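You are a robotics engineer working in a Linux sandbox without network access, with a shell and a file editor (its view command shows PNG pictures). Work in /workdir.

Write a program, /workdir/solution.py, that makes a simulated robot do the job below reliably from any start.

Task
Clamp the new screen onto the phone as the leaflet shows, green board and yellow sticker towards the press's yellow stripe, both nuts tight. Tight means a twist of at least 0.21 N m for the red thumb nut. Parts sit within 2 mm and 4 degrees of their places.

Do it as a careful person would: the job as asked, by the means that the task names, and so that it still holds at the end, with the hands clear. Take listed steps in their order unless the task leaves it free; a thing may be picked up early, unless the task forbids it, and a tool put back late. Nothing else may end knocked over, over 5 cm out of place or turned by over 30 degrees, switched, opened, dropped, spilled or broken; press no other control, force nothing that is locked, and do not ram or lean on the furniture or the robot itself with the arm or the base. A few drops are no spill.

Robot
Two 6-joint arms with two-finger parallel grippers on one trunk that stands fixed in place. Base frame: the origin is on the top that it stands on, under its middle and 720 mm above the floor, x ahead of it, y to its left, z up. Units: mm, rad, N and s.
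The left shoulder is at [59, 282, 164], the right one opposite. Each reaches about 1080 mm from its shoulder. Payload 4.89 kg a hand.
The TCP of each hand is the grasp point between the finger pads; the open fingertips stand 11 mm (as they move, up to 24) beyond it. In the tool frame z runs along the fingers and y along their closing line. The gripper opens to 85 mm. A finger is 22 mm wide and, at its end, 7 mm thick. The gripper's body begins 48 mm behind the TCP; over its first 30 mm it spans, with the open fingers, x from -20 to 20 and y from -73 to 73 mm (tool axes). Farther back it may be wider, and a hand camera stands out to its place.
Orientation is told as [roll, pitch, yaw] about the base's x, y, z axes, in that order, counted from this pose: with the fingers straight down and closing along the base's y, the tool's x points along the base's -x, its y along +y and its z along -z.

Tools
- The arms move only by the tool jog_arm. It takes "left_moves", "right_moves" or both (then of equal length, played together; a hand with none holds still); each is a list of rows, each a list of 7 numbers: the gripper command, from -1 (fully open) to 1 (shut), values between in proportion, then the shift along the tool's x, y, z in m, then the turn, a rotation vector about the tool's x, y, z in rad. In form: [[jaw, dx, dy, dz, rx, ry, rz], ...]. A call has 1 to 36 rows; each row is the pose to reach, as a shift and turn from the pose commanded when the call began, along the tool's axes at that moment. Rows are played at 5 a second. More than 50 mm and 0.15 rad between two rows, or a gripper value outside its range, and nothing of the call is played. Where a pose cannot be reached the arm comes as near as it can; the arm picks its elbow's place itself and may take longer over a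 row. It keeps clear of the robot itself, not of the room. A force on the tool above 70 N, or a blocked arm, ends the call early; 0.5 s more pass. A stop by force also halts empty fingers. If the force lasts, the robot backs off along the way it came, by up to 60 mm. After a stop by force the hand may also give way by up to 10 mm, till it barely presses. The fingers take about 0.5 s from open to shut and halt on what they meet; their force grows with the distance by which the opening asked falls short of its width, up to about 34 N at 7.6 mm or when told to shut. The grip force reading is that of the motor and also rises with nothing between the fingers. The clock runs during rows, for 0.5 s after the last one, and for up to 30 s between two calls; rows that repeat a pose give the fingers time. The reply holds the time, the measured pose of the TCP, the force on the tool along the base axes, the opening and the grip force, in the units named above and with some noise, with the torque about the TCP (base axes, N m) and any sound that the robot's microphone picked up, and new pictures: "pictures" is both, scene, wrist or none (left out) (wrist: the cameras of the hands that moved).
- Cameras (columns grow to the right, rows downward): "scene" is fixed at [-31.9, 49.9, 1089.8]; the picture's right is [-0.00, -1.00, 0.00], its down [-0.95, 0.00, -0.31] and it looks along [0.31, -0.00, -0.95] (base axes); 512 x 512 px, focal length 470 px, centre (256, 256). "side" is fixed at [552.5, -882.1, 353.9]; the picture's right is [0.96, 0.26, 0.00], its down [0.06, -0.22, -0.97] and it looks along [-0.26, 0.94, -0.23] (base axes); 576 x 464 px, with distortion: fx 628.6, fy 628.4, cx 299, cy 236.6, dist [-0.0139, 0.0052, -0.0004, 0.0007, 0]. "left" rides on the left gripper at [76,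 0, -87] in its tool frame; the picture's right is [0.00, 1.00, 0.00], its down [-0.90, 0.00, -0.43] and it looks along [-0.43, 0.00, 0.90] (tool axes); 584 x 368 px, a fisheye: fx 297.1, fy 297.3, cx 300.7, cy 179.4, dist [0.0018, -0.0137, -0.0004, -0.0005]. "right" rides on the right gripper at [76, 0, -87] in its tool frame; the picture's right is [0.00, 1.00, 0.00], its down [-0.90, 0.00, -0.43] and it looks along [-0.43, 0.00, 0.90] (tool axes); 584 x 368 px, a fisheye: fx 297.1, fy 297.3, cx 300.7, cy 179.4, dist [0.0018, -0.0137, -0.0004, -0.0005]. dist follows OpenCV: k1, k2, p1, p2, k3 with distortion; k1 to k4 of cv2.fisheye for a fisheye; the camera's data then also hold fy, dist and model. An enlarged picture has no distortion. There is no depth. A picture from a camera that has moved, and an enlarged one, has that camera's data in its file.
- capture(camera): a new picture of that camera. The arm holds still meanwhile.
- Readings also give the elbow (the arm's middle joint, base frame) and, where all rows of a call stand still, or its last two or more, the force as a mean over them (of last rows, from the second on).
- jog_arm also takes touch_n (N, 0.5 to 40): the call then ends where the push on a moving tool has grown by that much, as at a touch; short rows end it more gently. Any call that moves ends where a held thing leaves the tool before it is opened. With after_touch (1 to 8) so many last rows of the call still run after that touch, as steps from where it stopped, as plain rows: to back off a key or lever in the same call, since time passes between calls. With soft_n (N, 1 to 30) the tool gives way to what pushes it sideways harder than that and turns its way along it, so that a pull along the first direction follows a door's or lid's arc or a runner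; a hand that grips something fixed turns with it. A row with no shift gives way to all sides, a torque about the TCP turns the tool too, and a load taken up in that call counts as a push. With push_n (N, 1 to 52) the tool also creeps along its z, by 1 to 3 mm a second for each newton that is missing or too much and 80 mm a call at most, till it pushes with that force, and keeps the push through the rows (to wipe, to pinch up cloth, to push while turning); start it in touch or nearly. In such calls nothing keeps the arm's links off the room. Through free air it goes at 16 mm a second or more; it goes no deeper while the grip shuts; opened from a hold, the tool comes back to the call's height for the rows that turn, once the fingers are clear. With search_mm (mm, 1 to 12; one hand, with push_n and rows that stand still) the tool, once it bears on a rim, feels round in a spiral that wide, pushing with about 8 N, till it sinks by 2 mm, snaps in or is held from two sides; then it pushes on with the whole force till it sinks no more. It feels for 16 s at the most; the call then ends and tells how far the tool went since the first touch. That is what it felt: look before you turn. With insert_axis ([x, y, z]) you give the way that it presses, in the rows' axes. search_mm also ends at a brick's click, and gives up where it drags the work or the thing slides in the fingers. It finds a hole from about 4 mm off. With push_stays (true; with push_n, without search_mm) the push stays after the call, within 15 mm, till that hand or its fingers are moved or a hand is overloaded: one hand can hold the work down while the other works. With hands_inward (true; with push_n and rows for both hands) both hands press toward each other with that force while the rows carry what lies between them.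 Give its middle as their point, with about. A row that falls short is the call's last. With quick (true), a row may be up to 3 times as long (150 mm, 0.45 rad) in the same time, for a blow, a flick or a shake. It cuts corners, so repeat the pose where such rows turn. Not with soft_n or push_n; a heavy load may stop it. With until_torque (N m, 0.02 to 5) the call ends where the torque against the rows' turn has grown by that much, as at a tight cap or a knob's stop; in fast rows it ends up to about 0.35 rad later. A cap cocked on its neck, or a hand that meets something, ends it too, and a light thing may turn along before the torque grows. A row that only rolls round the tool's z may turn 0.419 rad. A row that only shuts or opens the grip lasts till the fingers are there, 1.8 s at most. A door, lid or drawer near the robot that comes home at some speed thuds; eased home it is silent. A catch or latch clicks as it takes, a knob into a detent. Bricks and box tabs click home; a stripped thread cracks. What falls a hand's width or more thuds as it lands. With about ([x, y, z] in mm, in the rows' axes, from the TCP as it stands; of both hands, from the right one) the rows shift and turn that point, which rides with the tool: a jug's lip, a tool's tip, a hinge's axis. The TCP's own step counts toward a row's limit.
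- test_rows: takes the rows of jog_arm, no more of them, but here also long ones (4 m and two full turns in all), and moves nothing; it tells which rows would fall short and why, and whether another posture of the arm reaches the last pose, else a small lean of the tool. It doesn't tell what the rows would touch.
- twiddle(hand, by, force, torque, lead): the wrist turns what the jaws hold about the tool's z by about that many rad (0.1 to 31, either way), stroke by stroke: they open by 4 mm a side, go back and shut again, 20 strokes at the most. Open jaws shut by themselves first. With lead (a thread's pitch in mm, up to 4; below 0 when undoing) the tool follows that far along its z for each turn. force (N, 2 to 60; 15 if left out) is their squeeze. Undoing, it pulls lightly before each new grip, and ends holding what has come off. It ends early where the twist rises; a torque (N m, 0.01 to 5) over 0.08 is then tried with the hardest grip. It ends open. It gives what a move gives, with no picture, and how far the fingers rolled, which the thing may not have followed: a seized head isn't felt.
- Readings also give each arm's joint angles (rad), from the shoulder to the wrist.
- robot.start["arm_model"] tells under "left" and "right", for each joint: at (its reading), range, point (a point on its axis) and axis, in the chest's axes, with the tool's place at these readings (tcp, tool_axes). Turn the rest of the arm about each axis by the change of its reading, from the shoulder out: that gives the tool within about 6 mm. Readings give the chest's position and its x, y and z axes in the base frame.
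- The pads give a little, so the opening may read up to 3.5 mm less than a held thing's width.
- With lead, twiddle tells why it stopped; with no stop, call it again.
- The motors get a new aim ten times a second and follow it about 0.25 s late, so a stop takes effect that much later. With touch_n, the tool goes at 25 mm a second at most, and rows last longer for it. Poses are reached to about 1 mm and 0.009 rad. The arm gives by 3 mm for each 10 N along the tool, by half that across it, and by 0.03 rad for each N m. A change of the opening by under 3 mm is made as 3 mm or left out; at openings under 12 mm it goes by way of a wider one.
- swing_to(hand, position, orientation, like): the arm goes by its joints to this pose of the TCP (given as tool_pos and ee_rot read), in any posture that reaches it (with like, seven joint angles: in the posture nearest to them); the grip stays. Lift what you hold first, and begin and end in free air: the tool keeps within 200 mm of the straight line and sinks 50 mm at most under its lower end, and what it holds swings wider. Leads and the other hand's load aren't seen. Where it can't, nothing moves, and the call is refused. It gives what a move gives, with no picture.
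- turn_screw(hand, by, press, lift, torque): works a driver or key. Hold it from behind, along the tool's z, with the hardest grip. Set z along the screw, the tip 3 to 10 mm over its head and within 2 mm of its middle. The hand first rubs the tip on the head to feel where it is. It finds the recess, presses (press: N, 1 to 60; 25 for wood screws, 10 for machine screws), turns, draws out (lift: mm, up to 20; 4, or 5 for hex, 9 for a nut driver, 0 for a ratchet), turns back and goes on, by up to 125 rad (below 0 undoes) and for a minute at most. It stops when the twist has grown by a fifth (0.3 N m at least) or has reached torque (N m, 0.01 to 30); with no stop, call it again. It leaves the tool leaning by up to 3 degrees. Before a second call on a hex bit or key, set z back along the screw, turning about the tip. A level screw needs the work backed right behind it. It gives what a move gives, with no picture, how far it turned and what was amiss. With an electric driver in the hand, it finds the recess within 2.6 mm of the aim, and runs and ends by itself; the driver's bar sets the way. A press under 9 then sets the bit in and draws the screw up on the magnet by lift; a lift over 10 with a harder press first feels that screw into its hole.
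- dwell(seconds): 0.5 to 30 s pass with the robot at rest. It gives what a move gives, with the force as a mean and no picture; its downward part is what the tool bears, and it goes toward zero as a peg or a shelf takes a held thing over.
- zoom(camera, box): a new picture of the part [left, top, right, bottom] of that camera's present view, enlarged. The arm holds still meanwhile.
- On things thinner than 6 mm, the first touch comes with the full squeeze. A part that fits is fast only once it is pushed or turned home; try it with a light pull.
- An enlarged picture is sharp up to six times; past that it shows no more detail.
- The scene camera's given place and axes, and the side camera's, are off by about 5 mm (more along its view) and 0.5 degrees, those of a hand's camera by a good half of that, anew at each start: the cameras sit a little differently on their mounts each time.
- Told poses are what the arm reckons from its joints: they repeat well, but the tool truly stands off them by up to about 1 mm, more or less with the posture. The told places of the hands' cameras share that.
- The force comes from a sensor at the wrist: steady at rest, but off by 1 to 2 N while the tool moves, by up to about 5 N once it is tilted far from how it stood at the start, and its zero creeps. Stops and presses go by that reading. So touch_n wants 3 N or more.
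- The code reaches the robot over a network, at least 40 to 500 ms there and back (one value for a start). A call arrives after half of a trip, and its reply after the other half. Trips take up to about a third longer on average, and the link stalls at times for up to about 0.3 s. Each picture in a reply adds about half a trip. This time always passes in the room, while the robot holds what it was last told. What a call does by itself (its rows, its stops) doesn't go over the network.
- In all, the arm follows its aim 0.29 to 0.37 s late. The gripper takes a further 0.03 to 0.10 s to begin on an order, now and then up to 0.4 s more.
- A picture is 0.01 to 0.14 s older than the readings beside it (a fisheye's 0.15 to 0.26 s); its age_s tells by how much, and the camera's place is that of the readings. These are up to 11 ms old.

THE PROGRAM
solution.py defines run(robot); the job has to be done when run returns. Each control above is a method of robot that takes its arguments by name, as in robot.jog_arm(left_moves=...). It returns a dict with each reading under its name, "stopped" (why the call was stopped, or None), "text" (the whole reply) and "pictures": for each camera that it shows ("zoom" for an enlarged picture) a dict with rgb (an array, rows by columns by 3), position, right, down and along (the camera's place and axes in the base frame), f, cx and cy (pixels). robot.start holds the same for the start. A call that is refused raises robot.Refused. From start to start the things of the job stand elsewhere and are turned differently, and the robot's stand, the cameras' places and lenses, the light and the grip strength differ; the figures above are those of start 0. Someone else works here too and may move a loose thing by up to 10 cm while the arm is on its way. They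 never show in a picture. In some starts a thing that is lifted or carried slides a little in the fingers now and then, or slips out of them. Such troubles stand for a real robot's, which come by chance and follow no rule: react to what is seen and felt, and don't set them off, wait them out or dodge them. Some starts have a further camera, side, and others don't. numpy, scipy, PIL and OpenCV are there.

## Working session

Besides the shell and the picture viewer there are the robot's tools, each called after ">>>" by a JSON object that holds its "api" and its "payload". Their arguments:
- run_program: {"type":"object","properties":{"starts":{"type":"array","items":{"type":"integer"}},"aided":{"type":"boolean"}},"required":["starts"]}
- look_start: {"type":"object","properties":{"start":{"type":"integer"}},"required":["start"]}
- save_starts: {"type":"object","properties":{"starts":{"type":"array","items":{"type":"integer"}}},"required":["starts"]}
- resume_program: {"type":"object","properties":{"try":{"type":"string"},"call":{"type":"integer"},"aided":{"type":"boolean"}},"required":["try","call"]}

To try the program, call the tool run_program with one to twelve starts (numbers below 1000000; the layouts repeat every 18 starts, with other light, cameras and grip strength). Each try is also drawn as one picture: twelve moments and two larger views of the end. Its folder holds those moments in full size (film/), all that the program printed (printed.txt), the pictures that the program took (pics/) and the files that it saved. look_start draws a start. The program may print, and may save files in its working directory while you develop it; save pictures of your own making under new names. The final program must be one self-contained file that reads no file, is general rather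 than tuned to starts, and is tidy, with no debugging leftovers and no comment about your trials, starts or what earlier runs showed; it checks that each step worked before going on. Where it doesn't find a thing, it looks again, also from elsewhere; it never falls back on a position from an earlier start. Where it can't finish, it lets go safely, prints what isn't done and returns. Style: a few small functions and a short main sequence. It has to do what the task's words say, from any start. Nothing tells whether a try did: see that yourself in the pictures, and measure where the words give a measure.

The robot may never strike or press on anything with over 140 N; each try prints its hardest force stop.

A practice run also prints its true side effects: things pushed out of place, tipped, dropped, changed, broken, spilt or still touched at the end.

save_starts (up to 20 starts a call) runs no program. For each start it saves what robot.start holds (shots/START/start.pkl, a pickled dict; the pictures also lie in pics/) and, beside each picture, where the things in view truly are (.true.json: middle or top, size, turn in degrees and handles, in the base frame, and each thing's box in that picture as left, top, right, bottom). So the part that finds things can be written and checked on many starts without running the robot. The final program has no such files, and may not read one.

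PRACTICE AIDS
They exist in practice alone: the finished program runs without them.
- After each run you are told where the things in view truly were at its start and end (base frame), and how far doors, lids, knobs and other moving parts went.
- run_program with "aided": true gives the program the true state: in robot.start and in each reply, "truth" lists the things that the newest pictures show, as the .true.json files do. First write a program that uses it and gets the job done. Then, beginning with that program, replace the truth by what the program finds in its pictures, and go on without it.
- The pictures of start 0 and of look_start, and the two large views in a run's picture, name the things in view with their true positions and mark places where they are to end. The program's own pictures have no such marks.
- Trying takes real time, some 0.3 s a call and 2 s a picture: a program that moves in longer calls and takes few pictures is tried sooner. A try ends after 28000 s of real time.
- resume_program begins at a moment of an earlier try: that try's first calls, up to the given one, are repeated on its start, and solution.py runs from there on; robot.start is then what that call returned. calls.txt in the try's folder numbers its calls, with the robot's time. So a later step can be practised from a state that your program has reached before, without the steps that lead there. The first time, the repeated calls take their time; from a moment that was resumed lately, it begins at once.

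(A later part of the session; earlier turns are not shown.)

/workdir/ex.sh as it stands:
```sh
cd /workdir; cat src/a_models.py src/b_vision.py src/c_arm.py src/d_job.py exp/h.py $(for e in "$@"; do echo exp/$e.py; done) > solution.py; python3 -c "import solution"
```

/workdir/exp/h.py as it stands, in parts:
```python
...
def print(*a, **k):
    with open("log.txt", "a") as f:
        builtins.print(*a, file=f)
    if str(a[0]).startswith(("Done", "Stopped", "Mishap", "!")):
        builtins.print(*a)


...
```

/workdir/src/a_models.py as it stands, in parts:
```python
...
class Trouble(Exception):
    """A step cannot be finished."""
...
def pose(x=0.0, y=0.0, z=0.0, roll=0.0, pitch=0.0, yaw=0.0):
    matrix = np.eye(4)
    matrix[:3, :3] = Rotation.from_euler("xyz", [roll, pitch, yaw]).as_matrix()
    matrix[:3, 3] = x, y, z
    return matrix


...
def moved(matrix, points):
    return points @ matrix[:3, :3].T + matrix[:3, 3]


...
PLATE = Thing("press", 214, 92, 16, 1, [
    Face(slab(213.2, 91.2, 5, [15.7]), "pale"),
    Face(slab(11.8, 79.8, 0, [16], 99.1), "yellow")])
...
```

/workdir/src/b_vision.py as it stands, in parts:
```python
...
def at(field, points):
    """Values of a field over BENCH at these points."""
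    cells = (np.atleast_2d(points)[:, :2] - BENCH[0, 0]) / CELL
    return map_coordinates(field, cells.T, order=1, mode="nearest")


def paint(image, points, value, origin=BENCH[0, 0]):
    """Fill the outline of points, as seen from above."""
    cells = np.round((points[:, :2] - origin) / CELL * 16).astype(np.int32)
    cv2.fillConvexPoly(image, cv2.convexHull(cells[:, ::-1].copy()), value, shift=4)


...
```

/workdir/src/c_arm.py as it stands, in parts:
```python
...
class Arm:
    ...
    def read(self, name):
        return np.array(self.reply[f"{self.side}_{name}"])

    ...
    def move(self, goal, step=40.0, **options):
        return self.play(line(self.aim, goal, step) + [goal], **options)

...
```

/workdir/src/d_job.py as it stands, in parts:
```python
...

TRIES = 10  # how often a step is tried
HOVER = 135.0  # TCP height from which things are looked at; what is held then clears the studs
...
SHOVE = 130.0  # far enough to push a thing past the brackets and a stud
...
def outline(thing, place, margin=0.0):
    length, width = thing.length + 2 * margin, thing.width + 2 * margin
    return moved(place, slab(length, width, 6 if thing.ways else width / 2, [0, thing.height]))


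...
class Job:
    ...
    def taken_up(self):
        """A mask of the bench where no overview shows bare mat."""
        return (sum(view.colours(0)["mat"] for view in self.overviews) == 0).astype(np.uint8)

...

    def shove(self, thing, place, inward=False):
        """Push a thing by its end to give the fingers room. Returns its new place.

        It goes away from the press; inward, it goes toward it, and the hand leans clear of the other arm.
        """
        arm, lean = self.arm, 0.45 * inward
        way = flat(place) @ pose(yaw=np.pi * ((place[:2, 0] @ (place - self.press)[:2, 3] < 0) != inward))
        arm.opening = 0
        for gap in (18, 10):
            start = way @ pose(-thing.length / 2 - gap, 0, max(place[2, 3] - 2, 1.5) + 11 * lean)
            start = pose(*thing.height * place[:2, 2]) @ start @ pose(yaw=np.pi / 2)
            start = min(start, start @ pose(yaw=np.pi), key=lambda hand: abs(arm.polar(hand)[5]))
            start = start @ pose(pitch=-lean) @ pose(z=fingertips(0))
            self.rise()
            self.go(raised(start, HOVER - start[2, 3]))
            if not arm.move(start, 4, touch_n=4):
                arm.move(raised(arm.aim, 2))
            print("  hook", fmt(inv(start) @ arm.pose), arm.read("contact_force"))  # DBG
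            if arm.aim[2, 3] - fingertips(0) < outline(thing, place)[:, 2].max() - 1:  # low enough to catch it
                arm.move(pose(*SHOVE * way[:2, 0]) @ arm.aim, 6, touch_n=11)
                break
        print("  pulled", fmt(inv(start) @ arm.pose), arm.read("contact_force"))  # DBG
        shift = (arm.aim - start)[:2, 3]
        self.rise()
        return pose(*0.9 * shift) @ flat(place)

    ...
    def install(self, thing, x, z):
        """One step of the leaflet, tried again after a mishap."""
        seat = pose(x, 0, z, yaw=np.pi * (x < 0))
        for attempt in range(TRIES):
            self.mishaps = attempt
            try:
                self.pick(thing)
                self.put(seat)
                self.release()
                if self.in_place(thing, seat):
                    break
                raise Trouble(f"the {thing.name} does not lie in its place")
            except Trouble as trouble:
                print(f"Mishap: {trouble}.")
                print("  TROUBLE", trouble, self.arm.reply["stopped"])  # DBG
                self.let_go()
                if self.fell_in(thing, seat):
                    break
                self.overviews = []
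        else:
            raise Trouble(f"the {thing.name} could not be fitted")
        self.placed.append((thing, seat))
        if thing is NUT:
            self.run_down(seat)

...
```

```bash
cd /workdir; cp -r src src_old87; awk '/===== screen/{f=1} /===== blue/{f=0} f' runs/087_start111/log.txt | grep -v "KEY\|TROUBLE" | sed "s/hover \(left\|right\) \[('\([^']*\)', \([0-9.]*\)).*/hover \1 \2 \3/" | cut -c1-130
```

```text
===== screen 304.1
saved 2 at call 107
  sighting [468.00 -10.00 0.00 | 0.00 0.00 90.00] 0.89
  plan left 20 0
  hover left [466.91 -11.38 7.33 | 0.01 -0.50 87.42] 0.97
  low [466.78 -10.93 7.90 | -0.02 0.11 87.45] 0.83
  grip [-0.25 0.40 -19.30 | 0.26 0.11 0.25] 58.1 28.9 [0.3 0.2 1.4]
  in hand [-0.81 -0.32 -18.15 | -1.61 0.04 0.24] 0.84 58.1 
  STOP 119 jog_arm stopped in row 5 (left hand): the held thing left the tool; the commanded pose is now the measured one
Mishap: the screen is not in the fingers.
  sighting [438.00 -6.00 0.00 | 0.00 0.00 95.00] 0.76
  plan left 67 30
  hover left [433.40 -5.21 3.99 | -8.53 1.60 94.78] 0.75
  plan left 61 30
  hover left [433.08 -5.27 4.41 | -8.67 1.61 94.73] 0.73
  low [433.37 -5.46 5.21 | -9.03 1.44 94.77] 0.82
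  hook [-0.13 -0.10 -0.11 | 0.00 0.23 -0.07] [ 0.4 -0.5  0.6]
  pulled [-0.44 -130.12 -0.11 | 0.00 0.23 -0.07] [-0.3  0.4  0.1]
Mishap: the fingers met something beside the screen.
  sighting [440.00 -122.00 0.00 | 0.00 0.00 90.00] 0.8
  plan right 23 -30
  hover right [440.26 -123.54 -0.60 | 0.09 -0.55 88.29] 0.9
  low [440.34 -123.76 0.65 | 0.08 0.49 88.61] 0.81
  hook [0.27 -0.24 8.00 | -0.11 0.00 0.02] [-0.3 -0.5  0.1]
  hook [0.05 0.35 8.10 | -0.11 0.00 0.02] [-0.1 -0.8  0.6]
  pulled [0.05 0.35 8.10 | -0.11 0.00 0.02] [-0.1 -0.8  0.6]
Mishap: the fingers met something beside the screen.
  sighting [440.00 -124.00 0.00 | 0.00 0.00 90.00] 0.79
  plan right 25 -15
  hover right [440.03 -123.67 -0.30 | -0.16 0.08 88.31] 0.79
  low [440.44 -123.52 1.16 | -0.10 -0.86 88.18] 0.82
  grip [-14.56 -1.36 -23.08 | 0.48 0.11 -179.63] 50.2 3.0 [-0.3 -0.7  9.9]
Mishap: the fingers missed the screen.
  sighting [444.00 -124.00 0.00 | 0.00 0.00 90.00] 0.8
  plan right 28 -15
  hover right [446.61 -124.14 -0.47 | -0.97 -0.58 88.35] 0.89
  low [446.16 -124.31 0.14 | -0.59 -0.03 88.34] 0.76
  hook [0.01 0.25 7.90 | -0.23 0.00 -0.12] [-0.4 -1.1  0.5]
  hook [-0.14 -0.46 7.90 | -0.17 0.00 -0.18] [ 0.  -0.5  0.6]
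  pulled [-0.14 -0.46 7.90 | -0.17 0.00 -0.18] [ 0.  -0.5  0.6]
Mishap: the fingers met something beside the screen.
  sighting [446.00 -124.00 0.00 | 0.00 0.00 90.00] 0.77
  plan right 38 0
  hover right [446.31 -124.32 -0.39 | -0.12 -0.10 88.29] 0.87
  low [446.01 -123.82 -0.38 | -0.10 -0.06 88.46] 0.78
  grip [0.04 -0.11 -20.08 | -0.10 0.06 0.05] 58.1 32.7 [-1.  -1.3  4. ]
  in hand [0.08 0.19 -19.86 | 0.02 0.01 0.06] 0.84 58.1 
  in hand [-0.45 0.29 -19.35 | 0.07 0.12 -0.03] 0.87 58.1 
  STOP 262 jog_arm stopped in row 8 (right hand): the held thing left the tool; the commanded pose is now the measured one
Mishap: the right arm stopped in row 8 (right hand): the held thing left the tool; the commanded pose is now the measured one.
  sighting [440.00 2.00 0.00 | 0.00 0.00 105.00] 0.59
  plan right 74 -15
  hover right [417.86 -0.94 5.61 | 12.73 -0.75 83.71] 0.67
  plan right 58 0
  hover right [417.83 -1.46 5.99 | 13.80 -0.23 83.79] 0.69
  low [417.54 -0.86 6.22 | 13.49 -0.07 83.89] 0.65
  hook [0.67 -0.03 0.58 | -0.11 0.11 0.21] [-0.2 -0.7  0.8]
  pulled [0.99 129.44 0.88 | -0.11 0.11 0.21] [-0.5 -1.9  1.9]
Mishap: the fingers met something beside the screen.
  sighting [436.00 118.00 0.00 | 0.00 0.00 85.00] 0.77
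  plan left 12 -15
  hover left [434.41 117.39 5.57 | 0.47 4.41 82.17] 0.9
  low [434.23 117.10 5.84 | 1.78 4.51 82.28] 0.81
  grip [-15.30 -0.44 -19.10 | -0.13 -0.18 -179.79] 58.1 33.1 [-0.1 -0.5  0.9]
  in hand [-15.49 -0.32 -19.02 | 0.19 -0.21 -179.71] 0.82 58.1 
  in hand [-15.50 -0.31 -18.92 | 0.43 -0.26 -179.70] 0.87 58.1 
  press [-0.52 -0.02 -0.09 | -0.05 -0.00 0.02] 0.75
  in hand [-15.51 -0.29 -18.90 | 0.54 -0.25 -179.72] 0.87 58.1 
  in hand [-15.45 -0.30 -18.93 | 0.68 -0.29 -179.73] 0.84 58.1 
  press [0.12 0.27 -0.00 | -0.04 0.10 -0.01] 0.78
  in hand [-15.47 -0.22 -18.95 | 0.73 -0.28 -179.64] 0.91 58.1 
  down False [-0.13 -0.19 2.24 | 0.26 0.03 0.12] [ 0.5 -0.6  2.2] [ 0.06 -0.02  0.01]
  press [0.17 0.16 0.03 | -0.02 0.01 -0.10] 0.88
  seated [-0.17 0.01 0.49 | -0.03 0.01 0.18] 0.99
```

```bash
cd /workdir; grep -n "Mishap\|  low\|  hook" runs/087_start111/log.txt | sed -n 5,12p | cut -c1-80; grep -n "KEY\|STOP" runs/087_start111/log.txt | sed -n 1,14p | cut -c1-40 | tr '\n' ' '; ls runs/087_start111/pics | grep png | sed -n 40,75p | tr '\n' ' '; awk '/===== red pad/{f=1} /===== collar/{f=0} f' runs/087_start113/log.txt | grep -v "KEY\|TROUBLE\|in hand\|saved\|  plan" | sed "s/hover \(left\|right\) \[('\([^']*\)', \([0-9.]*\)).*/hover \1 \2 \3/" | cut -c1-100 | head -90
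```

```text
62:  low [433.37 -5.46 5.21 | -9.03 1.44 94.77] 0.82
64:  hook [-0.13 -0.10 -0.11 | 0.00 0.23 -0.07] [ 0.4 -0.5  0.6]
66:Mishap: the fingers met something beside the screen.
71:  low [440.34 -123.76 0.65 | 0.08 0.49 88.61] 0.81
74:  hook [0.27 -0.24 8.00 | -0.11 0.00 0.02] [-0.3 -0.5  0.1]
76:  hook [0.05 0.35 8.10 | -0.11 0.00 0.02] [-0.1 -0.8  0.6]
78:Mishap: the fingers met something beside the screen.
83:  low [440.44 -123.52 1.16 | -0.10 -0.86 88.18] 0.82
53:  STOP 119 jog_arm stopped in row 5 ( 54:  KEY 119 jog_arm stopped in row 5 (l 63:  KEY 143 jog_arm stopped in row 6 (l 72:  KEY 174 jog_arm stopped in row 6 (r 73:  KEY 179 jog_arm stopped in row 5 (r 75:  KEY 184 jog_arm stopped in row 5 (r 91:  KEY 225 jog_arm stopped in row 6 (r 92:  KEY 230 jog_arm stopped in row 5 (r 94:  KEY 235 jog_arm stopped in row 5 (r 106:  STOP 262 jog_arm stopped in row 8  107:  KEY 262 jog_arm heard thud 108:  KEY 262 jog_arm stopped in row 8 ( 117:  KEY 286 jog_arm stopped in row 6 ( 133:  KEY 331 jog_arm stopped in row 9 ( 144_zoom.png 149_zoom.png 159_left.png 163_left.png 166_left.png 171_left.png 175_left.png 178_zoom.png 191_left.png 194_left.png 198_left.png 210_right.png 213_zoom.png 232_right.png 235_right.png 238_right.png 244_right.png 247_zoom.png 255_right.png 258_right.png 261_right.png 266_right.png 268_zoom.png 287_right.png 291_right.png 294_right.png 298_right.png 301_zoom.png 306_zoom.png 309_zoom.png 317_right.png 320_right.png 323_right.png 328_right.png 331_right.png 334_zoom.png ===== red pad 155.3
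  sighting [100.00 168.00 0.00 | 0.00 0.00 100.00] 0.86
  hover right [100.76 165.96 0.13 | -0.23 0.14 101.39] 0.99
  low [100.63 166.23 0.34 | -0.13 0.17 101.41] 1.0
  grip [-0.11 -0.18 -21.76 | -0.36 -0.06 0.11] 56.0 21.1 [ 0.1 -0.3  2.9]
  STOP 59 jog_arm stopped in row 4 (right hand): the held thing left the tool; the commanded pose is
Mishap: the right arm stopped in row 4 (right hand): the held thing left the tool; the commanded pos
  sighting [128.00 162.00 0.00 | 0.00 0.00 100.00] 0.86
  hover right [126.27 163.01 0.17 | -0.01 0.24 100.39] 0.99
  low [126.03 163.65 0.37 | -0.13 0.14 100.42] 1.0
  grip [0.48 0.10 -21.43 | -0.13 -0.14 -0.08] 56.0 21.4 [ 0.2 -0.3  3. ]
  STOP 88 jog_arm stopped in row 10 (right hand): the held thing left the tool; the commanded pose i
Mishap: the right arm stopped in row 10 (right hand): the held thing left the tool; the commanded po
  sighting [334.00 88.00 0.00 | 0.00 0.00 100.00] 0.41
  hover right [329.33 82.93 18.15 | 39.04 0.17 91.56] 0.76
  hook [0.26 0.22 0.55 | 0.29 0.11 0.22] [0.2 0.2 0.5]
  pulled [-0.02 129.47 0.45 | 0.29 0.11 0.22] [ 0.6 -0.8  0.2]
  hover left [328.89 200.72 9.41 | 10.27 5.08 93.74] 0.92
  hover left [329.10 200.65 10.16 | 10.69 4.51 93.75] 0.91
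  low [329.08 200.71 10.29 | 11.54 4.22 93.67] 1.0
  grip [-15.08 -2.45 -25.52 | 0.83 0.18 179.81] 50.0 3.3 [ 3.1  0.9 12.6]
Mishap: the fingers missed the red pad.
  sighting [324.00 202.00 0.00 | 0.00 0.00 95.00] 0.61
  hover left [323.93 201.30 12.28 | 2.00 5.09 96.62] 0.91
  low [323.99 200.87 12.40 | 3.12 4.80 96.73] 0.96
  grip [-14.88 0.29 -21.05 | -0.09 -0.01 -179.96] 56.3 21.2 [0.6 0.  0. ]
  press [0.16 1.31 -0.12 | -0.05 -0.04 -0.20] 0.75
  press [-0.03 -0.01 -0.15 | -0.03 0.01 -0.01] 0.82
  down True [-0.07 -0.78 0.38 | 0.00 -0.04 -0.04] [0.  0.4 2.6] [0.   0.01 0.01]
  press [-0.22 -0.29 -0.07 | -0.01 -0.02 -0.00] 0.77
  seated [-0.24 -0.36 -0.28 | -0.00 0.06 -0.04] 0.92
===== phone body 550.5
  sighting [272.00 274.00 0.00 | 0.00 0.00 -85.00] 0.39
  hover right [274.01 273.93 0.09 | 0.05 0.52 -87.05] 0.96
  low [273.68 274.25 0.30 | 0.09 0.07 -87.06] 1.0
  grip [-15.21 -0.00 -21.87 | 0.09 -0.04 -180.00] 58.0 28.7 [ 0.  -0.1  1.7]
  press [0.14 -0.86 0.10 | -0.03 -0.09 0.24] 0.77
  press [-0.08 -0.11 -0.08 | -0.00 -0.00 -0.02] 0.8
  down True [0.26 -0.21 0.19 | 0.16 0.01 0.16] [-0.4 -0.3  2.4] [ 0.19 -0.04  0.01]
  press [0.19 -0.13 0.05 | -0.01 -0.05 -0.06] 0.84
  seated [-0.00 -0.15 0.01 | 0.02 0.04 0.20] 0.96
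===== screen 646.9
  sighting [466.00 82.00 0.00 | 0.00 0.00 90.00] 0.88
  hover right [464.96 82.46 7.55 | -0.22 0.08 91.28] 0.76
  low [465.27 82.39 8.19 | -0.02 -0.05 91.39] 0.84
  grip [-0.09 0.07 -19.01 | -0.30 0.24 -179.80] 58.0 34.4 [ 0.3 -0.3  0.2]
  STOP 219 jog_arm stopped in row 4 (right hand): the held thing left the tool; the commanded pose i
Mishap: the right arm stopped in row 4 (right hand): the held thing left the tool; the commanded pos
  sighting [424.00 90.00 0.00 | 0.00 0.00 95.00] 0.7
  hover right [420.55 86.49 7.43 | 4.72 -1.89 91.57] 0.65
  low [419.57 87.04 7.79 | 5.14 -1.17 91.51] 0.7
  grip [-15.06 -0.01 -20.98 | 0.05 0.06 0.24] 50.4 1.4 [ 0.2 -0.6  6.1]
Mishap: the fingers missed the screen.
  sighting [432.00 88.00 0.00 | 0.00 0.00 90.00] 0.71
  hover right [430.41 87.64 8.40 | 10.89 2.15 90.22] 0.66
  hover right [430.28 87.81 7.38 | 11.77 1.03 90.54] 0.73
  low [429.84 88.13 6.91 | 12.31 0.70 90.58] 0.91
  hook [-0.13 0.21 -0.11 | 0.11 -0.11 0.22] [-0.1 -0.4  0.6]
  pulled [-0.11 129.91 -0.01 | 0.00 0.00 -0.30] [ 0.1 -0.9  0.4]
Mishap: the fingers met something beside the screen.
  sighting [432.00 210.00 0.00 | 0.00 0.00 90.00] 0.66
  hover left [430.33 205.67 3.96 | 9.09 -0.26 88.46] 0.58
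  hover left [430.11 205.37 4.11 | 9.24 -0.41 88.36] 0.62
  low [429.87 205.75 4.79 | 9.68 0.19 88.21] 0.58
  grip [-14.87 0.22 -20.64 | 0.00 0.17 -0.11] 58.0 28.6 [0.4 0.4 1.8]
  STOP 304 jog_arm stopped in row 5 (left hand): the held thing left the tool; the commanded pose is
Mishap: the left arm stopped in row 5 (left hand): the held thing left the tool; the commanded pose 
  sighting [424.00 164.00 0.00 | 0.00 0.00 85.00] 0.63
  hover left [423.68 164.29 6.35 | 11.21 1.81 83.70] 0.74
  hover left [423.82 164.34 6.35 | 10.38 1.33 83.74] 0.85
  low [423.70 164.02 6.45 | 10.43 1.75 83.82] 0.83
  grip [-0.48 0.03 -23.90 | 0.46 0.04 -179.99] 47.5 8.9 [-1.9  0.7  7.9]
Mishap: the fingers missed the screen.
  sighting [434.00 164.00 0.00 | 0.00 0.00 90.00] 0.66
  hover left [432.00 162.36 4.82 | 9.46 0.16 87.35] 0.59
  hover left [431.87 162.98 4.34 | 10.03 0.28 87.13] 0.59
  low [431.81 162.74 4.95 | 9.85 0.59 87.08] 0.57
  grip [15.75 0.63 -20.34 | -0.06 -0.25 -0.20] 58.0 34.2 [-0.1  1.   0.3]
  press [-0.14 1.23 -0.03 | -0.01 -0.04 -0.21] 0.79
  press [-0.21 -0.34 0.13 | -0.02 0.02 0.05] 0.93
  down True [-0.18 -0.44 0.19 | -0.12 -0.15 -0.06] [-0.3  0.8  3.9] [-0.06  0.12  0.05]
  press [-0.18 0.07 0.20 | 0.01 -0.02 0.09] 0.91
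  seated [-0.22 -0.51 0.01 | 0.08 -0.23 -0.06] 0.99
===== blue pad 1315.1
  sighting [96.00 -138.00 0.00 | 0.00 0.00 50.00] 0.73
  hover left [95.72 -140.02 0.49 | 0.19 0.36 51.11] 0.99
  low [95.51 -139.87 0.33 | 0.20 0.23 51.10] 1.0
  grip [0.33 0.14 -21.67 | 0.03 0.05 -0.01] 56.0 21.4 [0.1 1.  3.6]
  STOP 386 jog_arm stopped in row 10 (left hand): the held thing left the tool; the commanded pose i
Mishap: the left arm stopped in row 10 (left hand): the held thing left the tool; the commanded pose
```

View /workdir/runs/087_start113/film.png

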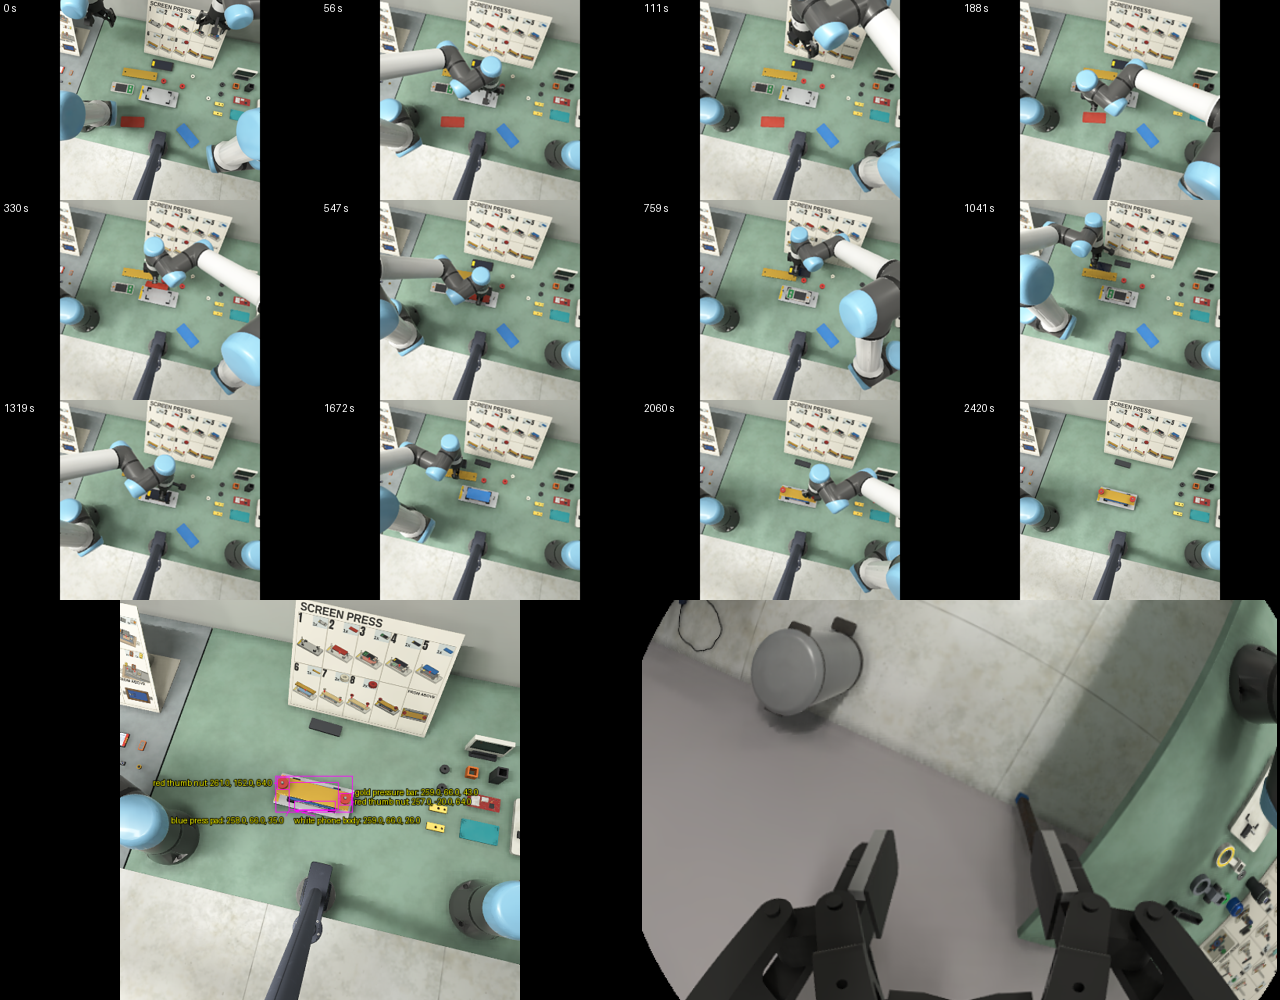

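```bash
cd /workdir; for d in runs/087_*; do echo "$d $(grep -c 'both +' $d/log.txt) strokes chatter $(grep 'both [+-]' $d/log.txt | tr -cd '~' | wc -c) $(grep 'arm press' $d/log.txt | tail -1 | cut -c1-100) $(grep 'both [+-]' $d/log.txt | awk '{printf "%s/%s ", substr($3,1,1), $4}')"; done; grep "  press \|pulled" runs/087_start113/log.txt | sed 's/[][]//g' | awk '$1=="press" && sqrt($2*$2+$3*$3)>2.5' | head; cat src/b_vision.py
```

```text
runs/087_start106 3 strokes chatter 0  T/1.34 F/1.8 T/0.04 T/0.42 T/0.1 T/0.46 
runs/087_start107 3 strokes chatter 15  F/1.8 F/1.8 T/0.42 T/0.8 T/0.42 T/0.1 
runs/087_start108 3 strokes chatter 0  T/1.64 T/1.54 T/0.14 T/0.1 T/0.1 T/0.1 
runs/087_start109 3 strokes chatter 0  F/1.82 T/1.58 T/0.3 T/0.1 T/0.3 T/0.1 
runs/087_start110 3 strokes chatter 0  T/1.58 T/1.52 T/0.18 T/0.1 T/0.24 T/0.1 
runs/087_start111 3 strokes chatter 0  F/1.82 T/1.72 T/0.4 T/0.14 T/0.4 T/0.2 
runs/087_start112 3 strokes chatter 1  F/1.68 F/1.8 T/0.14 T/0.32 T/0.2 T/0.34 
runs/087_start113 7 strokes chatter 66  F/1.8 F/1.8 T/1.04 T/0.44 T/1.2 T/0.74 T/0.32 T/0.74 T/0.24 F/1.12 T/0.1 T/0.1 T/0.62 T/0.04 
runs/087_start114 3 strokes chatter 0  T/1.5 T/1.56 T/0.04 T/0.1 T/0.1 T/0.1 
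runs/087_start115 3 strokes chatter 0  T/1.34 T/1.54 T/0.64 T/0.1 T/0.14 T/0.1 
runs/087_start116 3 strokes chatter 0  T/1.44 T/1.48 T/0.04 T/0.1 T/0.08 T/0.1 
runs/087_start117 3 strokes chatter 0  T/1.72 T/1.6 T/0.14 T/0.1 T/0.18 T/0.1 

# ---------------------------------------------------------------- seeing

CELL = 2.0
BENCH = np.stack(np.meshgrid(np.arange(-140, 700, CELL), np.arange(-480, 560, CELL), indexing="ij"), -1)
CONTRAST = {"red": (1, -1, 0), "blue": (-1, 0, 1), "green": (-1, 1, 0), "yellow": (1, 0, -1), "orange": (1, 0, -1),
            "dark": (-0.33, -0.33, -0.33), "pale": (0.4, 0, 0.6)}


def camera_pose(picture):
    axes = np.array([picture["right"], picture["down"], picture["along"]]).T
    matrix = pose(*picture["position"])
    matrix[:3, :3] = Rotation.from_matrix(axes).as_matrix()
    return matrix


class View:
    """A picture and the pose of its camera."""

    def __init__(self, picture, camera=None):
        self.data = picture
        self.camera = camera_pose(picture) if camera is None else camera
        self.rgb = gaussian_filter(picture["rgb"].astype(np.float32), (0.8, 0.8, 0))
        self.hidden = np.zeros(self.rgb.shape[:2], np.uint8)

    def behind(self, solids):
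        """The same view, with whatever lies behind these convex solids left out."""
        view = copy(self)
        view.hidden = self.hidden.copy()
        for points in solids:
            hull = cv2.convexHull(self.project(points).clip(-9999, 9999).astype(np.int32))
            cv2.fillConvexPoly(view.hidden, hull, 1)
            cv2.polylines(view.hidden, [hull], True, 1, int(self.data["f"] / 100) + 2)
        return view

    def project(self, points, change=np.eye(4)):
        """Pixels of points in the base frame."""
        local = moved(inv(self.camera @ change), points)
        across, depth = norm(local[..., :2], axis=-1) + 1e-9, local[..., 2]
        if self.data.get("model") == "fisheye":
            angle = np.arctan2(across, depth)
            radius = angle * np.polyval([*self.data["dist"][::-1], 1], angle ** 2)
        else:
            radius = across / np.maximum(depth, 1e-3)
        centre = [self.data["cx"] - 0.5, self.data["cy"] - 0.5]
        return local[..., :2] * (self.data["f"] * radius / across)[..., None] + centre

    def colours(self, z):
        """Masks over BENCH of the colours seen on the level z, judged against the mat's."""
        pixels = self.project(np.dstack([BENCH, np.full(BENCH.shape[:2], z)])).astype(np.float32)
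        rgb = cv2.remap(self.rgb, pixels, None, cv2.INTER_LINEAR) + 4
        seen = rgb.max(2) > 5
        logs = np.log(rgb / mat_colour(rgb[seen]))
        red, blue, light = logs[..., 0] - logs[..., 1], logs[..., 2] - logs[..., 1], logs.mean(2)
        mat = (abs(red) < 0.085) & (abs(blue) < 0.13) & (light > -1.3)
        grey = ~mat & (red > -0.05) & (red < 0.5) & (blue > -0.2)
        masks = {"mat": mat, "red": (red > 0.6) & (blue > -0.45), "blue": (red < -0.2) & (blue > 0.3),
                 "green": (red < -0.11) & (blue < 0), "yellow": (red > 0.15) & (blue < -0.4),
                 "dark": grey & (light < -0.4), "pale": grey & (light > -0.5), "white": grey & (light > 0.1)}
        return {name: (mask & seen).astype(np.float32) for name, mask in masks.items()}


def mat_colour(samples):
    """The commonest greenish colour among the samples."""
    hues = np.log(samples[:, [0, 2]] / samples[:, [1]])
    counts, reds, blues = np.histogram2d(*hues[hues.sum(1) < -0.08].T, bins=45, range=[(-0.6, 0.3)] * 2)
    red, blue = np.unravel_index(gaussian_filter(counts, 1).argmax(), counts.shape)
    distance = norm(hues - [reds[red] + 0.01, blues[blue] + 0.01], axis=1)
    return np.median(samples[distance < distance.min() + 0.08], 0)


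def at(field, points):
    """Values of a field over BENCH at these points."""
    cells = (np.atleast_2d(points)[:, :2] - BENCH[0, 0]) / CELL
    return map_coordinates(field, cells.T, order=1, mode="nearest")


def paint(image, points, value, origin=BENCH[0, 0]):
    """Fill the outline of points, as seen from above."""
    cells = np.round((points[:, :2] - origin) / CELL * 16).astype(np.int32)
    cv2.fillConvexPoly(image, cv2.convexHull(cells[:, ::-1].copy()), value, shift=4)


def distance_to(mask):
    return CELL * cv2.distanceTransform((mask == 0).astype(np.uint8), cv2.DIST_L2, 5)


def spot(view, thing, z=0.0):
    """Where the thing's pattern of colours shows, lying at height z: (score, pose), best first."""
    masks = view.colours(z + thing.height)
    plain = len({face.colour for face in thing.faces}) == 1  # then it must stand out from its ground
    fields = [0.5 + 0.5 * masks["mat"] - plain * masks[thing.faces[0].colour]]
    fields += [masks[thing.faces[0].colour]]
    fields += [cv2.dilate(masks[face.colour], np.ones((3, 3))) if face.sign > 0 and face.colour in masks else None
               for face in thing.faces[1:]]  # blur narrows the small marks
    half = int((np.hypot(thing.length, thing.width) / 2 + 12) / CELL)
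    origin = np.full(2, -half * CELL)
    best, best_yaw = np.zeros((2, *BENCH.shape[:2]))
    for yaw in np.arange(0, 2 * np.pi / thing.ways, np.pi / 36) if thing.ways else [0]:
        labels = np.full((2 * half + 1,) * 2, -1, np.int32)
        for margin, label in ((18, 0), (6, -1)):
            ring = slab(thing.length + margin, thing.width + margin, 14, [0])
            paint(labels, moved(pose(yaw=yaw), ring), label, origin)
        for label, face in enumerate(thing.faces, 1):
            paint(labels, moved(pose(yaw=yaw), face.points), label, origin)
        score = np.ones(BENCH.shape[:2])
        for label, field in enumerate(fields):
            if field is not None:
                region = (labels == label).astype(np.float32)
                score *= cv2.filter2D(field, -1, region / region.sum()).clip(0)
        best_yaw[score > best] = yaw
        best = np.maximum(best, score)
    found = []
    while best.max() > 0.2 and len(found) < 4:
        cell = np.unravel_index(best.argmax(), best.shape)
        found.append((best[cell], pose(*BENCH[cell], z, yaw=best_yaw[cell])))
        best[norm(BENCH - BENCH[cell], axis=2) < 0.7 * thing.length] = 0
    return found


def shows_mark(view, thing, place):
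    """Whether the colour of the thing's last face shows where it would if the thing lay there."""
    mark = [face for face in thing.faces if face.sign > 0][-1]
    points = moved(place, 0.7 * mark.points + 0.3 * mark.points.mean(0))
    return at(view.colours(place[2, 3] + thing.height)[mark.colour], points).mean() > 0.7


def edges(view, face, place, reach, change):
    """Find a face's outline within reach (mm) of where it should show.

    Returns, for each point of the outline that lies in the picture: the point on the thing,
    the pixel found, the outline's normal in mm per pixel, and whether the edge is clear.
    """
    corners = view.project(moved(place, face.points), change).astype(np.float32)
    hull = cv2.convexHull(corners, returnPoints=False)[:, 0]
    points, normals = [], []
    for i, j in zip(hull, np.roll(hull, -1)):
        count = int(norm(face.points[j] - face.points[i]) / 1.5) + 1
        points += list(np.linspace(face.points[i], face.points[j], 2 * count + 1)[1::2])
        normals += [(corners[j] - corners[i])[::-1] * [1, -1]] * count
    points, normals = np.array(points), np.array(normals) / (norm(normals, axis=1)[:, None] + 1e-9)
    pixels = view.project(moved(place, points), change)
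    scale = view.data["f"] / norm(moved(place, points.mean(0)) - view.camera[:3, 3])
    steps = np.arange(-int(reach * scale) - 3, int(reach * scale) + 4)
    rays = pixels[:, None] + normals[:, None] * steps[:, None]
    profile = cv2.remap(view.rgb, rays.astype(np.float32), None, cv2.INTER_LINEAR, borderMode=cv2.BORDER_REPLICATE)
    if face.colour in CONTRAST:
        slope = (profile[:, :-2] - profile[:, 2:]) @ CONTRAST[face.colour] * face.sign
    else:  # white may show lighter or darker than its ground
        ratio = np.log((profile[:, :-2] + 20) / (profile[:, 2:] + 20))
        slope = 250 * norm(ratio - 0.6 * ratio.mean(2, keepdims=True), axis=2)
    peak = (slope * (1 - 0.5 * (steps[1:-1] / steps[-1]) ** 2))[:, 1:-1].argmax(1) + 1
    before, top, after = (slope[np.arange(len(peak)), peak + k] for k in (-1, 0, 1))
    offset = steps[1:-1][peak] + (0.5 * (before - after) / np.minimum(before - 2 * top + after, -1e-3)).clip(-1, 1)
    clear = (top > max(5, 0.25 * np.percentile(top, 80))) & (peak > 1) & (peak < slope.shape[1] - 2)
    inside = ((pixels > 2) & (pixels < np.array(view.hidden.shape[::-1]) - 3)).all(1)
    inside &= map_coordinates(view.hidden, pixels.T[::-1], order=0) == 0
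    return [a[inside] for a in (points, pixels + normals * offset[:, None], normals / scale, clear)]


def fit(views, thing, guess, spread, reach, squeeze=1e-6, camera_spread=()):
    """Fit the thing's outlines to the pictures, from a guess that is good to about spread.

    Returns its pose, the share of its outlines that the pictures bear out, and the change of
    the camera's mount, which is fitted too if camera_spread is given.
    """
    spread = np.r_[spread, squeeze, camera_spread]
    state = np.zeros(len(spread))

    def unpack(values):
        return guess @ pose(*values[:6]) @ np.diag([1, 1 + values[6], 1, 1]), pose(*values[7:])

    def misses(values):
        place, change = unpack(values)
        return np.concatenate([((view.project(moved(place, points), change) - pixels) * normals).sum(1)
                               for view, (points, pixels, normals, _) in zip(views, found)])

    for span in np.geomspace(reach, 0.8, 5):
        place, change = unpack(state)
        found = [[np.concatenate(column) for column in
                  zip(*[edges(view, face, place, span, change) for face in thing.faces])] for view in views]
        clear = np.concatenate([columns[3] for columns in found])
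        if clear.sum() < 12:
            return guess, 0.0, np.eye(4)
        weight = np.sqrt(clear.sum() / len(views) / 8) * 0.15

        def residuals(values):
            return np.r_[soften(misses(values)[clear], span / 4), weight * soften(values / spread, 2.0)]

        state = least_squares(residuals, state, x_scale=spread, max_nfev=12).x
    support = np.mean(clear & (abs(misses(state)) < 0.5))
    return guess @ pose(*state[:6]), support, pose(*state[7:])


def soften(errors, scale):
    """Errors as least squares should see them, so that those far beyond scale count little."""
    return np.sign(errors) * scale * np.sqrt(np.log1p((errors / scale) ** 2))
```

```bash
cd /workdir; python3 - <<'EOF'
p='src/d_job.py'; s=open(p).read()
def rep(a,b):
    global s
    assert s.count(a)==1,(s.count(a),a)
    s=s.replace(a,b)
rep('TRIES = 10 ','TRIES = 15 ')
rep('''    def shove(self, thing, place, inward=False):''','''    def room_ahead(self, thing, way):
        """How far a thing can be shoved along its x without pushing another one far."""
        taken = cv2.morphologyEx(self.taken_up(), cv2.MORPH_OPEN, np.ones((5, 5)))
        paint(taken, outline(PLATE, self.press, margin=20), 0)
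        front = np.linspace(-0.4, 0.4, 7)[:, None] * [0, thing.width, 0] + [thing.length / 2, 0, 0]
        blocked = (run for run in np.arange(20, SHOVE, 10) if at(taken, moved(way @ pose(run), front)).any())
        return min(next(blocked, SHOVE) + 30, SHOVE)

    def shove(self, thing, place, inward=False):''')
rep('''                arm.move(pose(*SHOVE * way[:2, 0]) @ arm.aim, 6, touch_n=11)''','''                print("  room", self.room_ahead(thing, way), self.room_ahead(thing, way @ pose(yaw=np.pi)))  # DBG
                arm.move(pose(*self.room_ahead(thing, way) * way[:2, 0]) @ arm.aim, 6, touch_n=11)''')
rep('''                raise Trouble(f"the {thing.name} does not lie in its place")
            except Trouble as trouble:''','''                raise Trouble(f"the {thing.name} does not lie in its place")
            except (Trouble, self.robot.Refused) as trouble:''')
open(p,'w').write(s)
EOF
grep -B4 "  pulled" runs/06[4-9]_*/log.txt runs/07*_start*/log.txt runs/08[0-7]_*/log.txt | grep -v start101 | grep "hover\|  low" | sed "s/runs.//; s/.log.txt-//; s/hover \(left\|right\) \[('\([^']*\)', \([0-9.]*\)).*/\2/" | cut -c1-80 | tail -32; echo 'STATE, SIDE, UPTO = "/workdir/runs/087_start111/state_2.pkl", "left", 3' > exp/r111.py; bash ex.sh r r111
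```

```text
064_start42  low [204.35 -32.26 33.59 | 0.06 -10.40 -135.75] 0.98
066_start54  [444.36 59.39 6.89 | -9.20 0.79 93.06]
066_start54  low [443.95 59.71 6.24 | -10.10 0.57 93.15] 1.0
067_start63  low [326.61 50.64 7.84 | -15.73 -0.50 90.04] 1.0
067_start75  [320.57 133.16 9.05 | 21.28 1.49 119.64]
068_start63  [352.47 50.73 10.78 | -0.52 0.40 86.49]
069_start81  [298.05 88.68 26.20 | -20.81 -4.63 170.90]
069_start85  [409.67 139.50 -0.01 | 0.63 -0.04 -2.91]
069_start85  low [410.02 139.40 0.00 | -0.18 0.05 177.13] 0.83
069_start85  low [409.97 139.58 0.22 | 0.26 -0.31 177.27] 0.83
069_start85  low [409.70 139.06 0.32 | 0.17 -0.05 -2.73] 0.79
069_start85  low [409.81 139.24 0.49 | 0.19 -0.12 -2.74] 0.78
069_start85  low [409.60 139.30 0.36 | -0.18 0.03 -2.81] 0.83
069_start85  low [409.88 139.53 0.24 | 0.15 0.01 177.09] 0.83
072_start60  [309.23 10.43 0.37 | 0.15 -0.16 90.91]
072_start60  [296.06 -104.63 0.57 | 0.16 0.51 85.99]
072_start60  low [295.82 -103.94 0.26 | 0.09 0.57 86.03] 0.9
078_start92  hover left []
087_start111  [433.08 -5.27 4.41 | -8.67 1.61 94.73]
087_start111  low [433.37 -5.46 5.21 | -9.03 1.44 94.77] 0.82
087_start111  [417.83 -1.46 5.99 | 13.80 -0.23 83.79]
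087_start111  low [417.54 -0.86 6.22 | 13.49 -0.07 83.89] 0.65
087_start113  [329.33 82.93 18.15 | 39.04 0.17 91.56]
087_start113  [430.28 87.81 7.38 | 11.77 1.03 90.54]
087_start113  low [429.84 88.13 6.91 | 12.31 0.70 90.58] 0.91
087_start113  [330.87 -35.88 8.43 | 21.29 -0.06 65.75]
```

>>> {"api": "resume_program", "payload": {"try": "087_start111", "call": 119}}

```text
start 111: the program ran to its end; ended at 909 s after 143 calls; force stops 0; side effects: none; picture: runs/088_start111/film.png
truly, at the start (base frame, mm): red press pad middle [274.0, 212.0, 3.0], turned 95.0 degrees; white phone body middle [435.0, 291.0, 4.0], turned 143.0 degrees; new phone screen middle [466.0, -11.0, 10.0], turned -93.0 degrees; blue press pad middle [283.0, -194.0, 3.0], turned -83.0 degrees; gold pressure bar middle [368.0, -21.0, 5.0], turned -93.0 degrees; white collar middle [492.0, -148.0, 5.0], turned -131.0 degrees; white collar middle [410.0, -265.0, 5.0], turned 163.0 degrees; red thumb nut middle [412.0, -194.0, 8.0], turned -14.0 degrees; red thumb nut middle [35.0, -89.0, 8.0], turned 58.0 degrees; screen press leaflet middle [623.0, 48.0, 133.0], turned -89.0 degrees; small white monitor middle [505.0, -435.0, 43.0], turned -90.0 degrees; black thumb nut middle [423.0, -330.0, 8.0], turned -90.0 degrees; monitor rest middle [505.0, -435.0, 9.0], turned -90.0 degrees; short orange spacer middle [430.0, -407.0, 10.0], turned -90.0 degrees; long black spacer middle [430.0, -475.0, 28.0], turned -90.0 degrees; black thumb nut middle [365.0, -330.0, 8.0], turned -90.0 degrees
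truly, at the end (base frame, mm): red press pad middle [272.0, 10.0, 19.0], turned 90.0 degrees; white phone body middle [272.0, 10.0, 26.0], turned -90.0 degrees; new phone screen middle [272.0, 10.0, 30.0], turned -90.0 degrees; blue press pad middle [283.0, -194.0, 3.0], turned -83.0 degrees; gold pressure bar middle [376.0, -20.0, 5.0], turned -97.0 degrees; white collar middle [492.0, -148.0, 5.0], turned -131.0 degrees; white collar middle [410.0, -265.0, 5.0], turned 163.0 degrees; red thumb nut middle [412.0, -197.0, 8.0], turned -18.0 degrees; red thumb nut middle [35.0, -89.0, 8.0], turned 58.0 degrees
Mishap: slipped.
Mishap: the fingers met something beside the screen.
Mishap: the right arm stopped in row 9 (right hand): the held thing left the tool; the commanded pose is now the measured one.
Mishap: the fingers met something beside the screen.
Done
```

```bash
cd /workdir; grep -v "KEY\|TROUBLE\|in hand\|saved\|  plan\|  press" runs/088_start111/log.txt | sed "s/hover \(left\|right\) \[('\([^']*\)', \([0-9.]*\)).*/hover \1 \2 \3/" | cut -c1-100; grep -n "STOP\|saved" runs/087_start113/log.txt | head -4 | cut -c1-60; grep -n "STOP\|saved" runs/064_start42/log.txt | cut -c1-60 | head -12
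```

```text
===== screen 339.9
Mishap: slipped.
  sighting [438.00 -6.00 0.00 | 0.00 0.00 95.00] 0.76
  hover left [433.21 -5.07 4.12 | -9.02 1.58 94.72] 0.78
  hover left [433.08 -5.13 4.58 | -9.33 1.63 94.77] 0.72
  low [433.24 -5.37 5.02 | -9.21 1.37 94.84] 0.82
  hook [-0.09 -0.18 0.08 | -0.11 -0.11 -0.25] [ 0.5 -0.8  0.5]
  room 130.0 130.0
  pulled [-0.60 -129.49 -0.22 | -0.11 -0.11 -0.25] [0.  0.  0.6]
Mishap: the fingers met something beside the screen.
  sighting [442.00 -122.00 0.00 | 0.00 0.00 90.00] 0.79
  hover right [442.44 -123.80 0.08 | -0.10 -0.01 88.81] 0.79
  low [442.90 -123.77 1.11 | -0.11 -0.78 88.68] 0.86
  grip [0.06 0.46 -18.89 | 0.00 0.13 -179.93] 58.1 32.6 [ 0.  -0.6  1. ]
  STOP 166 jog_arm stopped in row 9 (right hand): the held thing left the tool; the commanded pose i
Mishap: the right arm stopped in row 9 (right hand): the held thing left the tool; the commanded pos
  sighting [440.00 10.00 0.00 | 0.00 0.00 100.00] 0.59
  hover right [419.06 8.74 6.25 | 13.55 -0.01 83.50] 0.81
  hover right [419.04 8.00 5.92 | 12.90 -0.81 83.36] 0.73
  low [418.71 8.65 6.35 | 13.48 -0.36 83.49] 0.68
  hook [-0.08 0.45 0.15 | 0.17 -0.11 -0.07] [-0.4 -0.8  1. ]
  room 130.0 50.0
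  pulled [0.27 130.43 -0.85 | -0.29 -0.11 -0.07] [-0.2 -1.4  0.6]
Mishap: the fingers met something beside the screen.
  sighting [446.00 132.00 0.00 | 0.00 0.00 80.00] 0.79
  hover left [444.51 129.90 3.75 | 0.02 3.75 76.79] 0.88
  low [444.56 129.85 5.03 | 0.14 4.62 76.85] 0.86
  grip [0.05 0.11 -19.13 | 0.16 -0.08 -0.15] 58.1 32.9 [-0.9 -0.6  0.7]
  down False [-0.34 0.11 1.95 | 0.10 -0.08 -0.13] [ 0.5 -0.4  2.5] [0.03 0.04 0.03]
  seated [-0.19 -0.02 0.74 | 0.03 0.07 -0.05] 0.99
Done
12:saved 0 at call 44
20:  STOP 59 jog_arm stopped in row 4 (right hand): the held
32:  STOP 88 jog_arm stopped in row 10 (right hand): the hel
65:saved 1 at call 169
12:saved 0 at call 44
33:  STOP 92 jog_arm stopped in row 4 (right hand): the held
57:saved 1 at call 138
64:  STOP 150 jog_arm stopped in row 6 (right hand): the hel
98:saved 2 at call 224
121:saved 3 at call 257
142:saved 4 at call 298
158:saved 5 at call 328
179:saved 6 at call 361
195:saved 7 at call 388
229:saved 8 at call 465
236:  STOP 485 jog_arm stopped in row 1 (right hand): the he
```

```bash
cd /workdir; echo 'STATE, SIDE, UPTO = "/workdir/runs/087_start113/state_0.pkl", "right", 1' > exp/r113.py; bash ex.sh r r113
```

```text
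(no output)
```

>>> {"api": "resume_program", "payload": {"try": "087_start113", "call": 88}}

```text
start 113: the program ran to its end; ended at 962 s after 181 calls; force stops 0; side effects: none; picture: runs/089_start113/film.png
truly, at the start (base frame, mm): red press pad middle [101.0, 166.0, 3.0], turned -79.0 degrees; white phone body middle [276.0, 273.0, 4.0], turned 94.0 degrees; new phone screen middle [465.0, 82.0, 10.0], turned -89.0 degrees; blue press pad middle [96.0, -140.0, 3.0], turned 51.0 degrees; gold pressure bar middle [382.0, 198.0, 5.0], turned -87.0 degrees; white collar middle [437.0, -107.0, 5.0], turned -117.0 degrees; white collar middle [325.0, -216.0, 5.0], turned -153.0 degrees; red thumb nut middle [361.0, -59.0, 8.0], turned 80.0 degrees; red thumb nut middle [368.0, 52.0, 8.0], turned 159.0 degrees; screen press leaflet middle [614.0, -3.0, 133.0], turned -92.0 degrees; black thumb nut middle [423.0, -280.0, 8.0], turned -90.0 degrees; screen rest middle [465.0, 82.0, 4.0], turned -89.0 degrees; small white monitor middle [505.0, -385.0, 43.0], turned -90.0 degrees; black thumb nut middle [365.0, -280.0, 8.0], turned -90.0 degrees; short orange spacer middle [430.0, -357.0, 10.0], turned -90.0 degrees; monitor rest middle [505.0, -385.0, 9.0], turned -90.0 degrees
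truly, at the end (base frame, mm): red press pad middle [271.0, 60.0, 19.0], turned -89.0 degrees; white phone body middle [272.0, 287.0, 4.0], turned 95.0 degrees; new phone screen middle [465.0, 82.0, 10.0], turned -89.0 degrees; blue press pad middle [96.0, -140.0, 3.0], turned 51.0 degrees; gold pressure bar middle [376.0, 201.0, 5.0], turned -85.0 degrees; white collar middle [437.0, -107.0, 5.0], turned -117.0 degrees; white collar middle [325.0, -216.0, 5.0], turned -153.0 degrees; red thumb nut middle [361.0, -59.0, 8.0], turned 80.0 degrees; red thumb nut middle [372.0, 52.0, 8.0], turned 156.0 degrees
Mishap: slipped.
Mishap: the fingers missed the red pad.
Mishap: the fingers missed the red pad.
Mishap: the fingers met something beside the red pad.
Mishap: the fingers met something beside the red pad.
Done
```

```bash
cd /workdir; grep -v "KEY\|TROUBLE\|in hand\|saved\|  plan\|  press" runs/089_start113/log.txt | sed "s/hover \(left\|right\) \[('\([^']*\)', \([0-9.]*\)).*/hover \1 \2 \3/" | cut -c1-100; echo 'STATE, SIDE, UPTO = "/workdir/runs/069_start81/state_X.pkl", "right", 1' >/dev/null; grep -n "STOP\|saved\|pulled" runs/069_start81/log.txt | cut -c1-70 | head -8
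```

```text
===== red pad 267.1
Mishap: slipped.
  sighting [338.00 86.00 0.00 | 0.00 0.00 110.00] 0.4
  hover right [329.36 83.17 18.34 | 39.39 0.11 91.58] 0.74
  hook [0.17 0.08 0.26 | -0.17 -0.23 0.25] [0.3 0.  0.1]
  room 130.0 100.0
  pulled [0.15 129.63 0.16 | -0.29 0.29 0.14] [ 0.6 -0.5 -0.3]
  hover left [331.50 200.69 9.17 | 12.78 4.40 91.89] 0.91
  hover left [331.08 200.67 9.70 | 10.84 4.07 92.00] 0.9
  low [331.37 200.71 10.30 | 12.14 3.58 91.85] 1.0
  grip [-15.66 -0.99 -24.91 | 0.57 -0.26 -179.97] 49.7 1.7 [1.6 0.4 8.7]
Mishap: the fingers missed the red pad.
  sighting [326.00 202.00 0.00 | 0.00 0.00 95.00] 0.64
  hover left [324.57 200.40 10.45 | 9.49 5.34 94.45] 0.92
  hover left [324.61 200.42 10.92 | 9.79 5.05 94.43] 0.93
  low [324.79 200.39 10.88 | 10.60 5.06 94.45] 1.0
  grip [-15.04 -0.08 -25.33 | -0.39 -0.17 179.91] 50.0 3.8 [ 0.7  1.  11.6]
Mishap: the fingers missed the red pad.
  sighting [320.00 202.00 0.00 | 0.00 0.00 95.00] 0.6
  hover left [320.68 200.44 10.58 | 12.78 4.90 95.81] 0.91
  hover left [321.00 200.32 11.78 | 12.85 5.31 95.77] 0.9
  low [320.85 200.49 11.54 | 12.73 5.04 95.77] 1.0
  hook [0.07 0.24 0.06 | 0.06 0.11 0.02] [0.4 0.4 0.5]
  room 50.0 110.0
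  pulled [-0.05 49.81 -0.04 | 0.00 0.11 0.13] [ 1.4 -0.7  1.2]
Mishap: the fingers met something beside the red pad.
  sighting [318.00 242.00 0.00 | 0.00 0.00 95.00] 0.62
  hover left [317.41 238.56 5.17 | 11.11 -0.87 95.66] 0.92
  hover left [316.83 239.41 5.43 | 10.81 -0.09 95.57] 0.94
  low [317.01 239.06 5.87 | 10.89 -0.24 95.60] 0.97
  hook [0.14 -0.15 -0.17 | 0.23 -0.29 -0.10] [0.1 0.4 0.2]
  room 50.0 130.0
  pulled [0.09 49.49 0.23 | 0.23 -0.29 -0.10] [ 0.6 -0.3  1. ]
Mishap: the fingers met something beside the red pad.
  sighting [314.00 284.00 0.00 | 0.00 0.00 95.00] 0.63
  hover right [313.03 282.31 5.56 | 11.01 -0.07 94.87] 0.94
  hover right [313.40 281.62 5.25 | 10.19 -0.89 94.87] 0.95
  low [313.37 281.97 5.61 | 10.90 -0.22 94.99] 0.94
  grip [-30.01 -0.04 -21.03 | -0.16 0.12 0.27] 56.3 21.4 [ 0.  -0.7  2.8]
  down True [-0.16 -0.06 -0.08 | -0.05 0.07 0.06] [-0.3 -0.1  2.3] [-0.02  0.    0.02]
  seated [-0.50 -0.33 0.36 | -0.06 -0.16 0.04] 0.95
Done
12:saved 0 at call 44
19:  STOP 57 jog_arm stopped in row 10 (right hand): the held thing le
27:  pulled [-0.55 129.75 0.10 | 0.11 0.00 -0.08] [-0.3 -0.1 -0.2]
44:saved 1 at call 114
51:  STOP 129 jog_arm stopped in row 8 (left hand): the held thing lef
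71:saved 2 at call 169
87:saved 3 at call 195
94:  STOP 207 jog_arm stopped in row 5 (left hand): the held thing lef
```

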